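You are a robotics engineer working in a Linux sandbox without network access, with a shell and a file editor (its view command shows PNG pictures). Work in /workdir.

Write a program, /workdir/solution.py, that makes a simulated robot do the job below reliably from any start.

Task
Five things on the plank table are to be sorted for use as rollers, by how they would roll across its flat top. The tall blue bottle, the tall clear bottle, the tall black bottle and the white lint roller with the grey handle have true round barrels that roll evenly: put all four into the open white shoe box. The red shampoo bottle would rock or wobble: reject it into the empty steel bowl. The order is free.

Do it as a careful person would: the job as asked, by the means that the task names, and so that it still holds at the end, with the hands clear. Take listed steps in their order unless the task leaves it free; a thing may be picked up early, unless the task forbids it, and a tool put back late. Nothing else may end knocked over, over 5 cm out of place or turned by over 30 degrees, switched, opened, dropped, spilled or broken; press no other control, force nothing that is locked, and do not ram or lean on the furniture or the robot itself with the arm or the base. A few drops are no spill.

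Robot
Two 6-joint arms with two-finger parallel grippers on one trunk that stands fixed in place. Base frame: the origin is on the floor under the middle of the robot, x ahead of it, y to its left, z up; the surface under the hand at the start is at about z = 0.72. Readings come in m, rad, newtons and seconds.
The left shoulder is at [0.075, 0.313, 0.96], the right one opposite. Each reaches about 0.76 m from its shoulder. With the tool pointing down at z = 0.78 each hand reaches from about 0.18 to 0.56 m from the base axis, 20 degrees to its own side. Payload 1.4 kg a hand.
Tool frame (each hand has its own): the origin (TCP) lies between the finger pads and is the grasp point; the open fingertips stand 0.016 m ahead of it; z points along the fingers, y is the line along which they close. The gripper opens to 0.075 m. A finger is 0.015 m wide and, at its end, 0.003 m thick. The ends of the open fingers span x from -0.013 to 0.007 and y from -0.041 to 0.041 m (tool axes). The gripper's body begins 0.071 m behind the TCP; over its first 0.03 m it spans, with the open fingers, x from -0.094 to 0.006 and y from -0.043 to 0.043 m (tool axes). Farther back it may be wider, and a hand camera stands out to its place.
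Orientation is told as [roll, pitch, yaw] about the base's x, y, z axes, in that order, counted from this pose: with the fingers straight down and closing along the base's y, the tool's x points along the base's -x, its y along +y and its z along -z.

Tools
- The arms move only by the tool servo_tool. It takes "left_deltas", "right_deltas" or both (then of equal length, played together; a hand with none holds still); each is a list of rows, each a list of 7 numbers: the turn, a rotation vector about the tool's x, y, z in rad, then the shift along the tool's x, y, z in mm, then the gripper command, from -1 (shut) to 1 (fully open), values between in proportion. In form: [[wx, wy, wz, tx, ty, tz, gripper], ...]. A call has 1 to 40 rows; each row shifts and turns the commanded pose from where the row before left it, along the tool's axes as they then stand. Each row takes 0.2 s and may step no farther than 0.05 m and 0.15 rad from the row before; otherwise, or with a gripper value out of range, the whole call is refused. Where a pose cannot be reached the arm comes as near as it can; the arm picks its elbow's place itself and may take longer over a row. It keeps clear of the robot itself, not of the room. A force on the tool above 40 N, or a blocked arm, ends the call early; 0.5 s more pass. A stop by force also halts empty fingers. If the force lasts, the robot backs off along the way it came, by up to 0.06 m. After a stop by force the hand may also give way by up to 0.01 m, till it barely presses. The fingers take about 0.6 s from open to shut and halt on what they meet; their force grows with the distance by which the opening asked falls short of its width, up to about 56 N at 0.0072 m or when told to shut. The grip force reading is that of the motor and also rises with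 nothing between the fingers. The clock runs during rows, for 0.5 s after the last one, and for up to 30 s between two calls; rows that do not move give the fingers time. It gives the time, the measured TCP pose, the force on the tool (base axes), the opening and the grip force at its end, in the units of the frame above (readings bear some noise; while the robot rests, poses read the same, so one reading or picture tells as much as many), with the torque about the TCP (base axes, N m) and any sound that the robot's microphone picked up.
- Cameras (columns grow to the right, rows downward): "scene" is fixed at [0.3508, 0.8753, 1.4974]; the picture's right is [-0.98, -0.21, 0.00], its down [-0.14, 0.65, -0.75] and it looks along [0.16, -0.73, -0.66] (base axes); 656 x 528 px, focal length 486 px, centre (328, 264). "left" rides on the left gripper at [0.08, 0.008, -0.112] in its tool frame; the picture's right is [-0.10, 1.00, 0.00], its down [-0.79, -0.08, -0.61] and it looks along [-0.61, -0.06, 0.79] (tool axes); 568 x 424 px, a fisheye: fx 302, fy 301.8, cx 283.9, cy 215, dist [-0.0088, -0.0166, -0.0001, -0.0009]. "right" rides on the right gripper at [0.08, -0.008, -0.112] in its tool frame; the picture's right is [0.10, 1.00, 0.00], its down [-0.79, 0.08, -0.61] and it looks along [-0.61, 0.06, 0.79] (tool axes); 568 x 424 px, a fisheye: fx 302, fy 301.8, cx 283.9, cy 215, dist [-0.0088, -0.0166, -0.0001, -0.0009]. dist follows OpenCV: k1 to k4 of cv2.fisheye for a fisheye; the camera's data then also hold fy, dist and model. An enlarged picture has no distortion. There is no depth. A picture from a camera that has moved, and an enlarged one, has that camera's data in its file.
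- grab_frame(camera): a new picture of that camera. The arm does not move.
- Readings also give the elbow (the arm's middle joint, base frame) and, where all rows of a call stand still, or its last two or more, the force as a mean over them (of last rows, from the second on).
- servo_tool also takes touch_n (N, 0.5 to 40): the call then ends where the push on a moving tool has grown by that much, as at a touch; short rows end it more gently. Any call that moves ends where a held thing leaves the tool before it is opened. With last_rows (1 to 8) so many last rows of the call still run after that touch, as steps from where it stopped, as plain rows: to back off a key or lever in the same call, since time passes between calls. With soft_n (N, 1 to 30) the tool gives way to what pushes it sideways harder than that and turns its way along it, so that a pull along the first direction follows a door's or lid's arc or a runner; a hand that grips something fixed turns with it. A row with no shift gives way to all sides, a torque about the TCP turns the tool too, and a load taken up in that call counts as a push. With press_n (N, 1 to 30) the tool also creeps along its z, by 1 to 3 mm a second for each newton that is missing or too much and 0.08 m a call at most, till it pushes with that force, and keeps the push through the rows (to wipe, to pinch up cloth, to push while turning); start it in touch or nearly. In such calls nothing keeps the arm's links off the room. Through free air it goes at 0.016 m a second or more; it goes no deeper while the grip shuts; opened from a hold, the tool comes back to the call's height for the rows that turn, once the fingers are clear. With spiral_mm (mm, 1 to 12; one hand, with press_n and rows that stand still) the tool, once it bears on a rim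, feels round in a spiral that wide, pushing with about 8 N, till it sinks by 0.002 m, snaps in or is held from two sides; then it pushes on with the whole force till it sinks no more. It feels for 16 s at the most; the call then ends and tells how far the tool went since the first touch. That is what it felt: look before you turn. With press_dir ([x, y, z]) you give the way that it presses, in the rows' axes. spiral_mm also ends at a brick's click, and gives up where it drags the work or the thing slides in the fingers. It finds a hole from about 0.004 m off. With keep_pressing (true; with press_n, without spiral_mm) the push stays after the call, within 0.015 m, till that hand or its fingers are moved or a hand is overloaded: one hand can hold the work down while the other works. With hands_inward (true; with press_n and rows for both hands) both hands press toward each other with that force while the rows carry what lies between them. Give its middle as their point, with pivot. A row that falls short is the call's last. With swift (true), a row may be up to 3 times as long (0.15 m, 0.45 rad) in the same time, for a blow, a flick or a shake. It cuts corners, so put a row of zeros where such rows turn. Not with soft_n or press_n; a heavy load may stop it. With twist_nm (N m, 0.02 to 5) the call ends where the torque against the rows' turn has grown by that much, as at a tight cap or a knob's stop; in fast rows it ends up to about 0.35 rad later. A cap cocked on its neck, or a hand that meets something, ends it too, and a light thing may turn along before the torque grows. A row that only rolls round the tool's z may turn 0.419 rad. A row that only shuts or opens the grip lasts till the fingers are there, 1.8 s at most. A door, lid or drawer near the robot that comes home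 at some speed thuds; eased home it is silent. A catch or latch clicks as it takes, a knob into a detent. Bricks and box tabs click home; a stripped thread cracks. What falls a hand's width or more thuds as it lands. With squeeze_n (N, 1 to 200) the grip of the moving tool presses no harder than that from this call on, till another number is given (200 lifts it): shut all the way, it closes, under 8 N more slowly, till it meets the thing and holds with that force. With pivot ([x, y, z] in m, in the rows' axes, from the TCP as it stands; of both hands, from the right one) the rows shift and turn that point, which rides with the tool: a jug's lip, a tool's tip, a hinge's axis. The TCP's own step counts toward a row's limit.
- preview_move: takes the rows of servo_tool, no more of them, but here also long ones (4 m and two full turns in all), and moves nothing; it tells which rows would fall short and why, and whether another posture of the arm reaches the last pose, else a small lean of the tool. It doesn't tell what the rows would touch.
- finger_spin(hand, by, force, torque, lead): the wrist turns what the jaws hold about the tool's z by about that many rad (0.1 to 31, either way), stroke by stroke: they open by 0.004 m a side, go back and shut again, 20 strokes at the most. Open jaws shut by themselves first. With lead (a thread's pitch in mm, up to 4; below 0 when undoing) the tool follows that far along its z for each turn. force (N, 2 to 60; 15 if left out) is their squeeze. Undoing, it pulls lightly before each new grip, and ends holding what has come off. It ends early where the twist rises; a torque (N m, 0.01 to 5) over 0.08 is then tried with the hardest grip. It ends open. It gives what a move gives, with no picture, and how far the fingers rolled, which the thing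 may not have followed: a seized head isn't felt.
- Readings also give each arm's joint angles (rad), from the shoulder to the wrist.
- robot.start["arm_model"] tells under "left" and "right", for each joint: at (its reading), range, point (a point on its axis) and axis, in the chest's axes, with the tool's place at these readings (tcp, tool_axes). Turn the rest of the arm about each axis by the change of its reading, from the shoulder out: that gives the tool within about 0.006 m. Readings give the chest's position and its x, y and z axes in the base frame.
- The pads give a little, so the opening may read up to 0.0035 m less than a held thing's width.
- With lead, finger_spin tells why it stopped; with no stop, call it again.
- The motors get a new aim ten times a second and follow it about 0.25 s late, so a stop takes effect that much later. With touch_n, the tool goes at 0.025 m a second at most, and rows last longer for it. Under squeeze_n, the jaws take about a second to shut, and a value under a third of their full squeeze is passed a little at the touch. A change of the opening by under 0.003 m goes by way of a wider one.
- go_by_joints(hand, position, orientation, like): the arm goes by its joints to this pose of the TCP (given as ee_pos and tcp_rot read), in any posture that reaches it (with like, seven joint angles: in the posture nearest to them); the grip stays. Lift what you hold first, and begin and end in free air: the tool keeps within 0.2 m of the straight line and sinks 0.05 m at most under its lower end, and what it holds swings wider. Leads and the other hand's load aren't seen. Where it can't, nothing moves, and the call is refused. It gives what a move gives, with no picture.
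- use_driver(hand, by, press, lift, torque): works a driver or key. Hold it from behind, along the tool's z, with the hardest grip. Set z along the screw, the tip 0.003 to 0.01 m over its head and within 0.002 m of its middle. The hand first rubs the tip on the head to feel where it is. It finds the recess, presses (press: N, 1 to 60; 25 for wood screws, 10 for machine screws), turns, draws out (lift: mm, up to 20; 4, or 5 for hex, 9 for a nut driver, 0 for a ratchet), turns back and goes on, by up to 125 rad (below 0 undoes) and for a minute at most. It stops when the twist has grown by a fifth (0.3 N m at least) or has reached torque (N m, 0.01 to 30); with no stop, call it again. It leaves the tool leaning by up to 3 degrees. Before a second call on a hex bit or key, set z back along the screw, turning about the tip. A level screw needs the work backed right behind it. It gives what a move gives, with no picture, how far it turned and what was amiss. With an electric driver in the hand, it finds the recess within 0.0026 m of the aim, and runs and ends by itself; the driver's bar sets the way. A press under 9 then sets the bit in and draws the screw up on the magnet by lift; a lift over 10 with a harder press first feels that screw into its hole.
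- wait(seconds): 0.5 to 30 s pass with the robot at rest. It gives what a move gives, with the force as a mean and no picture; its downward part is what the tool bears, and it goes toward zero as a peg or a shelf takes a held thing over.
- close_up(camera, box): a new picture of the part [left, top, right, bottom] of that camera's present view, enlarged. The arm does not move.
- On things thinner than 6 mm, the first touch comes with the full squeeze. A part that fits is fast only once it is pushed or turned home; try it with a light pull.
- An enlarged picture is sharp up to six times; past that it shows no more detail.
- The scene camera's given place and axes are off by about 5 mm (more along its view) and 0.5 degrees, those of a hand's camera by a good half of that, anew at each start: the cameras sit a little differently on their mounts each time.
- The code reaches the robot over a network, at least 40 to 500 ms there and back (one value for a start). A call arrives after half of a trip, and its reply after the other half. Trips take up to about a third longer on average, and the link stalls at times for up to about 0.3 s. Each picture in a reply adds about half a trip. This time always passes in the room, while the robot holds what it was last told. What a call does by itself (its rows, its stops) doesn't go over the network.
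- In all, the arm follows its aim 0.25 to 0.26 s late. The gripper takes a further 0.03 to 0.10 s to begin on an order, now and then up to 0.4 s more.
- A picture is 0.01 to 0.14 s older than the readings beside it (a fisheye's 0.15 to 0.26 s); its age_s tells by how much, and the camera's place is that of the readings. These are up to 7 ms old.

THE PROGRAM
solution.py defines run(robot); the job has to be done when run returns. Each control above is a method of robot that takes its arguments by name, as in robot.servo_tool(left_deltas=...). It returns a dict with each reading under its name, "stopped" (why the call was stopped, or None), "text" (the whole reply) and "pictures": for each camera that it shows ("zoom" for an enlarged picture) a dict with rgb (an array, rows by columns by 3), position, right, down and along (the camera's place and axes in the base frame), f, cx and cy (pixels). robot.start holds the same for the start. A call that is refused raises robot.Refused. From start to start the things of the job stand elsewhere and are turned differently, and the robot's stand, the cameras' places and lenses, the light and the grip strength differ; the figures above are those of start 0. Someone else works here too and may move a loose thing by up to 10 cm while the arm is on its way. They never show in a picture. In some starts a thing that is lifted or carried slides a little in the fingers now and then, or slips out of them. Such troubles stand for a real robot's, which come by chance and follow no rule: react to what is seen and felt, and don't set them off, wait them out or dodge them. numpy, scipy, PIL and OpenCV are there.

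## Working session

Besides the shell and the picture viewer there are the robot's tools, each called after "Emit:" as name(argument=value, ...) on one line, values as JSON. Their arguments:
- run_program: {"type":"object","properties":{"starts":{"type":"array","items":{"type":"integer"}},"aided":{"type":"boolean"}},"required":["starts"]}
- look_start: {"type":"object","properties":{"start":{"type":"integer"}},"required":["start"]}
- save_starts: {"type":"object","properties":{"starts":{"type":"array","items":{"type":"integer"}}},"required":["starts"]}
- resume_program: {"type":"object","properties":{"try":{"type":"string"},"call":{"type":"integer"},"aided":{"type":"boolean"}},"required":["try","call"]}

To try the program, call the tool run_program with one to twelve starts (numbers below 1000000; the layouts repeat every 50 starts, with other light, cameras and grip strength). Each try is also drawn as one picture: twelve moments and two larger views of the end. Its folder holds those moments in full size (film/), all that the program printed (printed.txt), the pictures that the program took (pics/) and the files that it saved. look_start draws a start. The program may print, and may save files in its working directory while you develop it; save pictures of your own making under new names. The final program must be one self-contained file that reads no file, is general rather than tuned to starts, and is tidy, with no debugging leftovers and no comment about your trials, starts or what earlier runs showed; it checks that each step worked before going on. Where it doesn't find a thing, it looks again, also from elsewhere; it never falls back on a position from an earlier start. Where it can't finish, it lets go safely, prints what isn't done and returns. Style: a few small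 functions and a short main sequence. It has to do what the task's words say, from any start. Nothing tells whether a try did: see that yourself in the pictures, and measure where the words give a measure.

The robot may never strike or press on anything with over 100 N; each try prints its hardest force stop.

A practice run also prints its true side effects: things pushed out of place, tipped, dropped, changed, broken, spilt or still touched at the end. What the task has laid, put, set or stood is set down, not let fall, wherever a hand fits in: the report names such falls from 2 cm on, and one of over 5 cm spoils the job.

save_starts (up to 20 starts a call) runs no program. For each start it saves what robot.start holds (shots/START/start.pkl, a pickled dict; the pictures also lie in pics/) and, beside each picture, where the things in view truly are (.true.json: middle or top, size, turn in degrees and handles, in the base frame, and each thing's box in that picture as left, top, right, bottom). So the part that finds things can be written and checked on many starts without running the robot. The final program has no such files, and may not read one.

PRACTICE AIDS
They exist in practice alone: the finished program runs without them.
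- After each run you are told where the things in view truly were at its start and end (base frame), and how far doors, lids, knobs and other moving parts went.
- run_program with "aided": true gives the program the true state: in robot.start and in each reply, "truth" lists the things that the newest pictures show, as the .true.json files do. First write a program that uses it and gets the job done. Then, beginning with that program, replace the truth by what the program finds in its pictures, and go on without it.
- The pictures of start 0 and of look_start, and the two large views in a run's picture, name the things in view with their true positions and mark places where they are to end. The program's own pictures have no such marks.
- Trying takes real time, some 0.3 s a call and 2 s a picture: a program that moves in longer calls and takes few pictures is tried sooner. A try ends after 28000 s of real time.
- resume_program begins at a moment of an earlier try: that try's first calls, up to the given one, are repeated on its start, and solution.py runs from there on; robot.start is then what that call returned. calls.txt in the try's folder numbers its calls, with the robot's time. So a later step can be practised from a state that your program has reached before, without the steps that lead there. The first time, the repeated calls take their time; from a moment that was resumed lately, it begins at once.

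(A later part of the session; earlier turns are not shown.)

View /workdir/dev/m1.png

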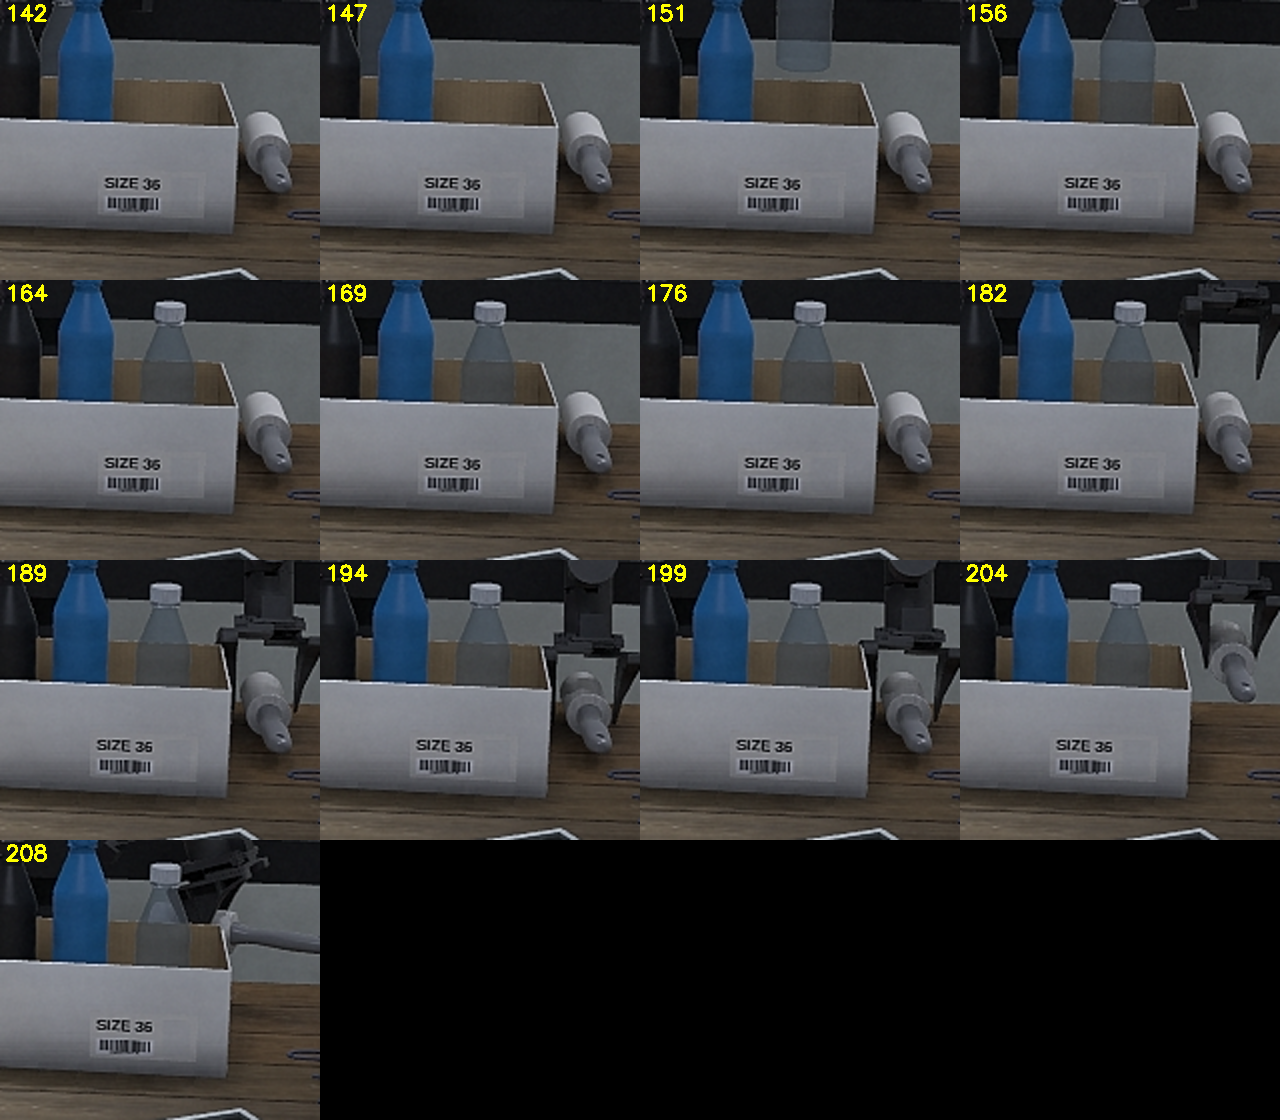

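Emit:
run_program(starts=[42,43,44,45])

```text
start 42: the program ran to its end; ended at 429 s after 255 calls; force stops 0; side effects: none; picture: runs/026_start42/film.png
truly, at the start (base frame, m): lint roller middle [0.466, 0.449, 0.746], turned 115.0 degrees; shoe box middle [0.662, 0.155, 0.778], turned 90.0 degrees; empty black bottle middle [0.47, -0.022, 0.829], turned -21.0 degrees; empty clear bottle middle [0.469, 0.118, 0.819], turned 0.0 degrees; empty blue bottle middle [0.48, 0.244, 0.839], turned -161.0 degrees; red shampoo bottle middle [0.624, -0.064, 0.794], turned -3.0 degrees; bright steel rinse bowl middle [0.524, -0.271, 0.748], turned -173.0 degrees; lid middle [0.47, -0.022, 0.933], turned -21.0 degrees; lid middle [0.624, -0.064, 0.863], turned -3.0 degrees; lid middle [0.48, 0.244, 0.953], turned -161.0 degrees; clothes peg jaw middle [0.758, -0.254, 0.729], turned to -0.0 degrees (shut 0.0, open 15.0); clothes peg middle [0.754, -0.247, 0.729], turned 176.0 degrees; clothes peg jaw middle [0.755, -0.227, 0.729], turned to -0.0 degrees (shut 0.0, open 15.0); green basket middle [0.752, -0.194, 0.751], turned 93.0 degrees; clothes peg middle [0.751, -0.22, 0.729], turned -177.0 degrees; clothes peg jaw middle [0.758, -0.2, 0.729], turned to -0.0 degrees (shut 0.0, open 15.0)
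truly, at the end (base frame, m): lint roller middle [0.619, 0.175, 0.832], turned 167.0 degrees; shoe box middle [0.662, 0.155, 0.778], turned 90.0 degrees; empty black bottle middle [0.687, 0.153, 0.833], turned 18.0 degrees; empty clear bottle middle [0.655, 0.067, 0.823], turned -1.0 degrees; empty blue bottle middle [0.69, 0.253, 0.843], turned -135.0 degrees; red shampoo bottle middle [0.535, -0.27, 0.798], turned -26.0 degrees; bright steel rinse bowl middle [0.524, -0.271, 0.748], turned -173.0 degrees; lid middle [0.535, -0.27, 0.867], turned -26.0 degrees; lid middle [0.69, 0.253, 0.957], turned -135.0 degrees; lid middle [0.687, 0.153, 0.937], turned 18.0 degrees
truly, parts that move: clothes peg jaw turns from 0 (shut) to 15 (open) degrees: -0 at the start, -0 to -0 on the way, -0 at the end; clothes peg jaw turns from 0 (shut) to 15 (open) degrees: -0 at the start, -0 to -0 on the way, -0 at the end; clothes peg jaw turns from 0 (shut) to 15 (open) degrees: -0 at the start, -0 to -0 on the way, -0 at the end; clothes peg jaw turns from 0 (shut) to 15 (open) degrees: -0 at the start, -0 to -0 on the way, -0 at the end; clothes peg jaw turns from 0 (shut) to 15 (open) degrees: -0 at the start, -0 to -0 on the way, -0 at the end; clothes peg jaw turns from 0 (shut) to 15 (open) degrees: -0 at the start, -0 to -0 on the way, -0 at the end; glass case lid turns from 0 (shut) to 105 (open) degrees: -0 at the start, -0 to -0 on the way, -0 at the end; soap pump slides from 0 (shut) to 13 (open) mm: -0 at the start, -0 to -0 on the way, -0 at the end
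stopped in row 10 (right hand): the held thing left the tool; the commanded pose is now the measured one
All five things are sorted.

start 43: the program ran to its end; ended at 415 s after 228 calls; force stops 0; side effects: none; picture: runs/026_start43/film.png
truly, at the start (base frame, m): lint roller middle [0.56, 0.442, 0.746], turned -65.0 degrees; shoe box middle [0.662, 0.155, 0.778], turned 90.0 degrees; empty black bottle middle [0.455, 0.004, 0.829], turned 87.0 degrees; empty clear bottle middle [0.439, 0.126, 0.819], turned -15.0 degrees; empty blue bottle middle [0.491, 0.245, 0.839], turned 138.0 degrees; red shampoo bottle middle [0.442, -0.092, 0.794], turned 179.0 degrees; bright steel rinse bowl middle [0.53, -0.262, 0.748], turned -3.0 degrees; lid middle [0.442, -0.092, 0.863], turned 179.0 degrees; lid middle [0.455, 0.004, 0.933], turned 87.0 degrees; lid middle [0.491, 0.245, 0.953], turned 138.0 degrees; clothes peg jaw middle [0.758, -0.254, 0.729], turned to -0.0 degrees (shut 0.0, open 15.0); clothes peg middle [0.754, -0.247, 0.729], turned 176.0 degrees; clothes peg jaw middle [0.755, -0.227, 0.729], turned to -0.0 degrees (shut 0.0, open 15.0); green basket middle [0.752, -0.194, 0.751], turned 93.0 degrees; clothes peg middle [0.751, -0.22, 0.729], turned -177.0 degrees; clothes peg jaw middle [0.758, -0.2, 0.729], turned to -0.0 degrees (shut 0.0, open 15.0)
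truly, at the end (base frame, m): lint roller middle [0.619, 0.174, 0.832], turned 163.0 degrees; shoe box middle [0.662, 0.155, 0.778], turned 90.0 degrees; empty black bottle middle [0.688, 0.154, 0.833], turned 125.0 degrees; empty clear bottle middle [0.652, 0.068, 0.823], turned -16.0 degrees; empty blue bottle middle [0.685, 0.235, 0.843], turned 150.0 degrees; red shampoo bottle middle [0.538, -0.261, 0.798], turned 153.0 degrees; bright steel rinse bowl middle [0.53, -0.262, 0.748], turned -3.0 degrees; lid middle [0.538, -0.261, 0.867], turned 153.0 degrees; lid middle [0.685, 0.235, 0.957], turned 150.0 degrees; lid middle [0.688, 0.154, 0.937], turned 125.0 degrees
truly, parts that move: clothes peg jaw turns from 0 (shut) to 15 (open) degrees: -0 at the start, -0 to -0 on the way, -0 at the end; clothes peg jaw turns from 0 (shut) to 15 (open) degrees: -0 at the start, -0 to -0 on the way, -0 at the end; clothes peg jaw turns from 0 (shut) to 15 (open) degrees: -0 at the start, -0 to -0 on the way, -0 at the end; clothes peg jaw turns from 0 (shut) to 15 (open) degrees: -0 at the start, -0 to -0 on the way, -0 at the end; clothes peg jaw turns from 0 (shut) to 15 (open) degrees: -0 at the start, -0 to -0 on the way, -0 at the end; clothes peg jaw turns from 0 (shut) to 15 (open) degrees: -0 at the start, -0 to -0 on the way, -0 at the end; glass case lid turns from 0 (shut) to 105 (open) degrees: -0 at the start, -0 to -0 on the way, -0 at the end; soap pump slides from 0 (shut) to 13 (open) mm: -0 at the start, -0 to -0 on the way, -0 at the end
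All five things are sorted.

start 44: the program ran to its end; ended at 471 s after 234 calls; force stops 0; side effects: none; picture: runs/026_start44/film.png
truly, at the start (base frame, m): lint roller middle [0.524, 0.344, 0.746], turned -162.0 degrees; shoe box middle [0.662, 0.055, 0.778], turned 90.0 degrees; empty black bottle middle [0.501, -0.06, 0.829], turned -111.0 degrees; empty clear bottle middle [0.515, 0.039, 0.819], turned 93.0 degrees; empty blue bottle middle [0.505, 0.13, 0.839], turned 145.0 degrees; red shampoo bottle middle [0.512, -0.201, 0.794], turned -42.0 degrees; bright steel rinse bowl middle [0.524, -0.437, 0.748], turned -67.0 degrees; lid middle [0.501, -0.06, 0.933], turned -111.0 degrees; lid middle [0.515, 0.039, 0.913], turned 93.0 degrees; lid middle [0.512, -0.201, 0.863], turned -42.0 degrees; lid middle [0.505, 0.13, 0.953], turned 145.0 degrees
truly, at the end (base frame, m): lint roller middle [0.617, 0.077, 0.832], turned 149.0 degrees; shoe box middle [0.662, 0.055, 0.778], turned 90.0 degrees; empty black bottle middle [0.688, 0.138, 0.833], turned -98.0 degrees; empty clear bottle middle [0.659, 0.016, 0.823], turned 83.0 degrees; empty blue bottle middle [0.625, -0.049, 0.843], turned 132.0 degrees; red shampoo bottle middle [0.528, -0.437, 0.798], turned -65.0 degrees; bright steel rinse bowl middle [0.524, -0.437, 0.748], turned -67.0 degrees; lid middle [0.528, -0.437, 0.867], turned -65.0 degrees; lid middle [0.625, -0.049, 0.957], turned 132.0 degrees
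truly, parts that move: power strip switch turns from -9 (shut) to 9 (open) degrees: 9 at the start, 9 to 9 on the way, 9 at the end; clothes peg jaw turns from 0 (shut) to 15 (open) degrees: -0 at the start, -0 to -0 on the way, -0 at the end; clothes peg jaw turns from 0 (shut) to 15 (open) degrees: -0 at the start, -0 to -0 on the way, -0 at the end; clothes peg jaw turns from 0 (shut) to 15 (open) degrees: -0 at the start, -0 to -0 on the way, -0 at the end; clothes peg jaw turns from 0 (shut) to 15 (open) degrees: -0 at the start, -0 to -0 on the way, -0 at the end; clothes peg jaw turns from 0 (shut) to 15 (open) degrees: -0 at the start, -0 to -0 on the way, -0 at the end; clothes peg jaw turns from 0 (shut) to 15 (open) degrees: -0 at the start, -0 to -0 on the way, -0 at the end; soap pump slides from 0 (shut) to 13 (open) mm: -0 at the start, -0 to -0 on the way, -0 at the end
All five things are sorted.

start 45: the program ran to its end; ended at 484 s after 243 calls; force stops 0; side effects: none; picture: runs/026_start45/film.png
truly, at the start (base frame, m): lint roller middle [0.555, 0.331, 0.746], turned -167.0 degrees; shoe box middle [0.662, 0.105, 0.778], turned 90.0 degrees; empty black bottle middle [0.507, 0.013, 0.829], turned 84.0 degrees; empty clear bottle middle [0.47, 0.102, 0.819], turned 159.0 degrees; empty blue bottle middle [0.491, 0.192, 0.839], turned -93.0 degrees; red shampoo bottle middle [0.452, -0.14, 0.794], turned -170.0 degrees; bright steel rinse bowl middle [0.552, -0.347, 0.748], turned 165.0 degrees; lid middle [0.452, -0.14, 0.863], turned -170.0 degrees; lid middle [0.507, 0.013, 0.933], turned 84.0 degrees; lid middle [0.47, 0.102, 0.913], turned 159.0 degrees; lid middle [0.491, 0.192, 0.953], turned -93.0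 degrees
truly, at the end (base frame, m): lint roller middle [0.617, 0.169, 0.832], turned 145.0 degrees; shoe box middle [0.662, 0.105, 0.778], turned 90.0 degrees; empty black bottle middle [0.654, 0.1, 0.833], turned 122.0 degrees; empty clear bottle middle [0.655, 0.022, 0.823], turned -163.0 degrees; empty blue bottle middle [0.68, 0.188, 0.843], turned -93.0 degrees; red shampoo bottle middle [0.554, -0.346, 0.798], turned 165.0 degrees; bright steel rinse bowl middle [0.552, -0.347, 0.748], turned 165.0 degrees; lid middle [0.554, -0.346, 0.867], turned 165.0 degrees; lid middle [0.68, 0.188, 0.957], turned -93.0 degrees; lid middle [0.654, 0.1, 0.937], turned 122.0 degrees
truly, parts that move: clothes peg jaw turns from 0 (shut) to 15 (open) degrees: -0 at the start, -0 to -0 on the way, -0 at the end; clothes peg jaw turns from 0 (shut) to 15 (open) degrees: -0 at the start, -0 to -0 on the way, -0 at the end; clothes peg jaw turns from 0 (shut) to 15 (open) degrees: -0 at the start, -0 to -0 on the way, -0 at the end; clothes peg jaw turns from 0 (shut) to 15 (open) degrees: -0 at the start, -0 to -0 on the way, -0 at the end; clothes peg jaw turns from 0 (shut) to 15 (open) degrees: -0 at the start, -0 to -0 on the way, -0 at the end; soap pump slides from 0 (shut) to 13 (open) mm: -0 at the start, -0 to -0 on the way, -0 at the end; drying time dial turns from -60 (shut) to 60 (open) degrees: -60 at the start, -60 to -60 on the way, -60 at the end; glass case lid turns from 0 (shut) to 105 (open) degrees: -0 at the start, -0 to -0 on the way, -0 at the end
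stopped in row 5 (left hand): the held thing left the tool; the commanded pose is now the measured one
All five things are sorted.
```

Emit:
run_program(starts=[46,47,48,49])

```text
start 46: the program ran to its end; ended at 491 s after 275 calls; force stops 0; side effects: none; picture: runs/027_start46/film.png
truly, at the start (base frame, m): lint roller middle [0.522, 0.32, 0.746], turned -9.0 degrees; shoe box middle [0.662, 0.055, 0.778], turned 90.0 degrees; empty black bottle middle [0.52, -0.06, 0.829], turned 90.0 degrees; empty clear bottle middle [0.503, 0.02, 0.819], turned -14.0 degrees; empty blue bottle middle [0.466, 0.144, 0.839], turned 84.0 degrees; red shampoo bottle middle [0.506, -0.154, 0.794], turned 151.0 degrees; bright steel rinse bowl middle [0.548, -0.471, 0.748], turned 91.0 degrees; lid middle [0.52, -0.06, 0.933], turned 90.0 degrees; lid middle [0.506, -0.154, 0.863], turned 151.0 degrees; lid middle [0.503, 0.02, 0.913], turned -14.0 degrees; lid middle [0.466, 0.144, 0.953], turned 84.0 degrees
truly, at the end (base frame, m): lint roller middle [0.618, 0.162, 0.832], turned 165.0 degrees; shoe box middle [0.662, 0.055, 0.778], turned 90.0 degrees; empty black bottle middle [0.691, 0.139, 0.833], turned 103.0 degrees; empty clear bottle middle [0.655, 0.03, 0.823], turned -15.0 degrees; empty blue bottle middle [0.685, -0.049, 0.843], turned 59.0 degrees; red shampoo bottle middle [0.555, -0.471, 0.798], turned 125.0 degrees; bright steel rinse bowl middle [0.548, -0.471, 0.748], turned 91.0 degrees; lid middle [0.555, -0.471, 0.867], turned 125.0 degrees
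truly, parts that move: clothes peg jaw turns from 0 (shut) to 15 (open) degrees: -0 at the start, -0 to -0 on the way, -0 at the end; clothes peg jaw turns from 0 (shut) to 15 (open) degrees: -0 at the start, -0 to -0 on the way, -0 at the end; clothes peg jaw turns from 0 (shut) to 15 (open) degrees: -0 at the start, -0 to -0 on the way, -0 at the end; clothes peg jaw turns from 0 (shut) to 15 (open) degrees: -0 at the start, -0 to -0 on the way, -0 at the end; clothes peg jaw turns from 0 (shut) to 15 (open) degrees: -0 at the start, -0 to -0 on the way, -0 at the end; clothes peg jaw turns from 0 (shut) to 15 (open) degrees: -0 at the start, -0 to -0 on the way, -0 at the end; soap pump slides from 0 (shut) to 13 (open) mm: -0 at the start, -0 to -0 on the way, -0 at the end; drying time dial turns from -60 (shut) to 60 (open) degrees: -60 at the start, -60 to -60 on the way, -60 at the end
the lint roller is not where it was
All five things are sorted.

start 47: the program ran to its end; ended at 412 s after 189 calls; force stops 0; side effects: none; picture: runs/027_start47/film.png
truly, at the start (base frame, m): lint roller middle [0.515, 0.487, 0.746], turned -68.0 degrees; shoe box middle [0.662, 0.155, 0.778], turned 90.0 degrees; empty black bottle middle [0.507, 0.028, 0.829], turned -75.0 degrees; empty clear bottle middle [0.516, 0.118, 0.819], turned 87.0 degrees; empty blue bottle middle [0.453, 0.26, 0.839], turned -170.0 degrees; red shampoo bottle middle [0.492, -0.097, 0.794], turned 117.0 degrees; bright steel rinse bowl middle [0.531, -0.297, 0.748], turned -110.0 degrees; lid middle [0.453, 0.26, 0.953], turned -170.0 degrees; lid middle [0.492, -0.097, 0.863], turned 117.0 degrees; lid middle [0.516, 0.118, 0.913], turned 86.0 degrees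; lid middle [0.507, 0.028, 0.933], turned -75.0 degrees; green basket middle [0.752, -0.194, 0.751], turned 93.0 degrees
truly, at the end (base frame, m): lint roller middle [0.619, 0.22, 0.832], turned 177.0 degrees; shoe box middle [0.662, 0.155, 0.778], turned 90.0 degrees; empty black bottle middle [0.653, 0.155, 0.833], turned -62.0 degrees; empty clear bottle middle [0.649, 0.069, 0.823], turned 74.0 degrees; empty blue bottle middle [0.687, 0.24, 0.843], turned 152.0 degrees; red shampoo bottle middle [0.533, -0.297, 0.798], turned 91.0 degrees; bright steel rinse bowl middle [0.531, -0.297, 0.748], turned -110.0 degrees; lid middle [0.533, -0.297, 0.867], turned 91.0 degrees; lid middle [0.653, 0.155, 0.937], turned -62.0 degrees; lid middle [0.687, 0.24, 0.957], turned 152.0 degrees
truly, parts that move: clothes peg jaw turns from 0 (shut) to 15 (open) degrees: -0 at the start, -0 to -0 on the way, -0 at the end; clothes peg jaw turns from 0 (shut) to 15 (open) degrees: -0 at the start, -0 to -0 on the way, -0 at the end; clothes peg jaw turns from 0 (shut) to 15 (open) degrees: -0 at the start, -0 to -0 on the way, -0 at the end; clothes peg jaw turns from 0 (shut) to 15 (open) degrees: -0 at the start, -0 to -0 on the way, -0 at the end; glass case lid turns from 0 (shut) to 105 (open) degrees: -0 at the start, -0 to -0 on the way, -0 at the end; soap pump slides from 0 (shut) to 13 (open) mm: -0 at the start, -0 to -0 on the way, -0 at the end; drying time dial turns from -60 (shut) to 60 (open) degrees: -60 at the start, -60 to -60 on the way, -60 at the end; stain remover spray trigger turns from 0 (shut) to 20 (open) degrees: -0 at the start, -0 to -0 on the way, -0 at the end
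All five things are sorted.

start 48: the program ran to its end; ended at 686 s after 316 calls; force stops 0; side effects: none; picture: runs/027_start48/film.png
truly, at the start (base frame, m): lint roller middle [0.541, 0.443, 0.746], turned 141.0 degrees; shoe box middle [0.662, 0.105, 0.778], turned 90.0 degrees; empty black bottle middle [0.604, -0.103, 0.829], turned -178.0 degrees; empty clear bottle middle [0.5, 0.078, 0.819], turned 79.0 degrees; empty blue bottle middle [0.512, 0.219, 0.839], turned -139.0 degrees; red shampoo bottle middle [0.499, -0.115, 0.794], turned -158.0 degrees; bright steel rinse bowl middle [0.547, -0.296, 0.748], turned 21.0 degrees; lid middle [0.499, -0.115, 0.863], turned -158.0 degrees; lid middle [0.5, 0.078, 0.913], turned 79.0 degrees; lid middle [0.604, -0.103, 0.933], turned -178.0 degrees; lid middle [0.512, 0.219, 0.953], turned -139.0 degrees
truly, at the end (base frame, m): lint roller middle [0.617, 0.191, 0.832], turned 154.0 degrees; shoe box middle [0.662, 0.105, 0.778], turned 90.0 degrees; empty black bottle middle [0.656, 0.122, 0.833], turned -126.0 degrees; empty clear bottle middle [0.657, 0.04, 0.823], turned 79.0 degrees; empty blue bottle middle [0.716, 0.188, 0.843], turned -165.0 degrees; red shampoo bottle middle [0.55, -0.296, 0.798], turned 176.0 degrees; bright steel rinse bowl middle [0.547, -0.296, 0.748], turned 21.0 degrees; lid middle [0.55, -0.296, 0.867], turned 176.0 degrees; lid middle [0.656, 0.122, 0.937], turned -126.0 degrees
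truly, parts that move: clothes peg jaw turns from 0 (shut) to 15 (open) degrees: -0 at the start, -0 to -0 on the way, -0 at the end; clothes peg jaw turns from 0 (shut) to 15 (open) degrees: -0 at the start, -0 to -0 on the way, -0 at the end; clothes peg jaw turns from 0 (shut) to 15 (open) degrees: -0 at the start, -0 to -0 on the way, -0 at the end; clothes peg jaw turns from 0 (shut) to 15 (open) degrees: -0 at the start, -0 to -0 on the way, -0 at the end; clothes peg jaw turns from 0 (shut) to 15 (open) degrees: -0 at the start, -0 to -0 on the way, -0 at the end; clothes peg jaw turns from 0 (shut) to 15 (open) degrees: -0 at the start, -0 to -0 on the way, -0 at the end; glass case lid turns from 0 (shut) to 105 (open) degrees: -0 at the start, -0 to -0 on the way, -0 at the end; soap pump slides from 0 (shut) to 13 (open) mm: -0 at the start, -0 to -0 on the way, -0 at the end
there is no room for the lint roller
there is no room for the lint roller
there is no room for the lint roller
there is no room for the lint roller
there is no room for the lint roller
there is no room for the lint roller
there is no room for the lint roller
there is no room for the lint roller
there is no room for the lint roller
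there is no room for the lint roller
there is no room for the lint roller
there is no room for the lint roller
there is no room for the lint roller
there is no room for the lint roller
All five things are sorted.

start 49: the program ran to its end; ended at 592 s after 258 calls; force stops 0; side effects: none; picture: runs/027_start49/film.png
truly, at the start (base frame, m): lint roller middle [0.598, 0.368, 0.746], turned 29.0 degrees; shoe box middle [0.712, 0.105, 0.778], turned 90.0 degrees; empty black bottle middle [0.533, -0.002, 0.829], turned 99.0 degrees; empty clear bottle middle [0.528, 0.094, 0.819], turned -148.0 degrees; empty blue bottle middle [0.534, 0.205, 0.839], turned 23.0 degrees; red shampoo bottle middle [0.503, -0.181, 0.794], turned -32.0 degrees; bright steel rinse bowl middle [0.618, -0.374, 0.748], turned 2.0 degrees; lid middle [0.503, -0.181, 0.863], turned -32.0 degrees; lid middle [0.533, -0.002, 0.933], turned 99.0 degrees; lid middle [0.528, 0.094, 0.913], turned -148.0 degrees; lid middle [0.534, 0.205, 0.953], turned 23.0 degrees
truly, at the end (base frame, m): lint roller middle [0.671, 0.171, 0.832], turned 164.0 degrees; shoe box middle [0.712, 0.105, 0.778], turned 90.0 degrees; empty black bottle middle [0.675, 0.002, 0.833], turned 99.0 degrees; empty clear bottle middle [0.702, 0.081, 0.823], turned -148.0 degrees; empty blue bottle middle [0.732, 0.143, 0.843], turned 23.0 degrees; red shampoo bottle middle [0.624, -0.373, 0.798], turned -60.0 degrees; bright steel rinse bowl middle [0.618, -0.374, 0.748], turned 2.0 degrees; lid middle [0.624, -0.373, 0.867], turned -60.0 degrees
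truly, parts that move: clothes peg jaw turns from 0 (shut) to 15 (open) degrees: -0 at the start, -0 to -0 on the way, -0 at the end; clothes peg jaw turns from 0 (shut) to 15 (open) degrees: -0 at the start, -0 to -0 on the way, -0 at the end; clothes peg jaw turns from 0 (shut) to 15 (open) degrees: -0 at the start, -0 to -0 on the way, -0 at the end; clothes peg jaw turns from 0 (shut) to 15 (open) degrees: -0 at the start, -0 to -0 on the way, -0 at the end; glass case lid turns from 0 (shut) to 105 (open) degrees: -0 at the start, -0 to -0 on the way, -0 at the end; soap pump slides from 0 (shut) to 13 (open) mm: -0 at the start, -0 to -0 on the way, -0 at the end; clothes peg jaw turns from 0 (shut) to 15 (open) degrees: -0 at the start, -0 to -0 on the way, -0 at the end; stain remover spray trigger turns from 0 (shut) to 20 (open) degrees: -0 at the start, -0 to -0 on the way, -0 at the end
All five things are sorted.
```

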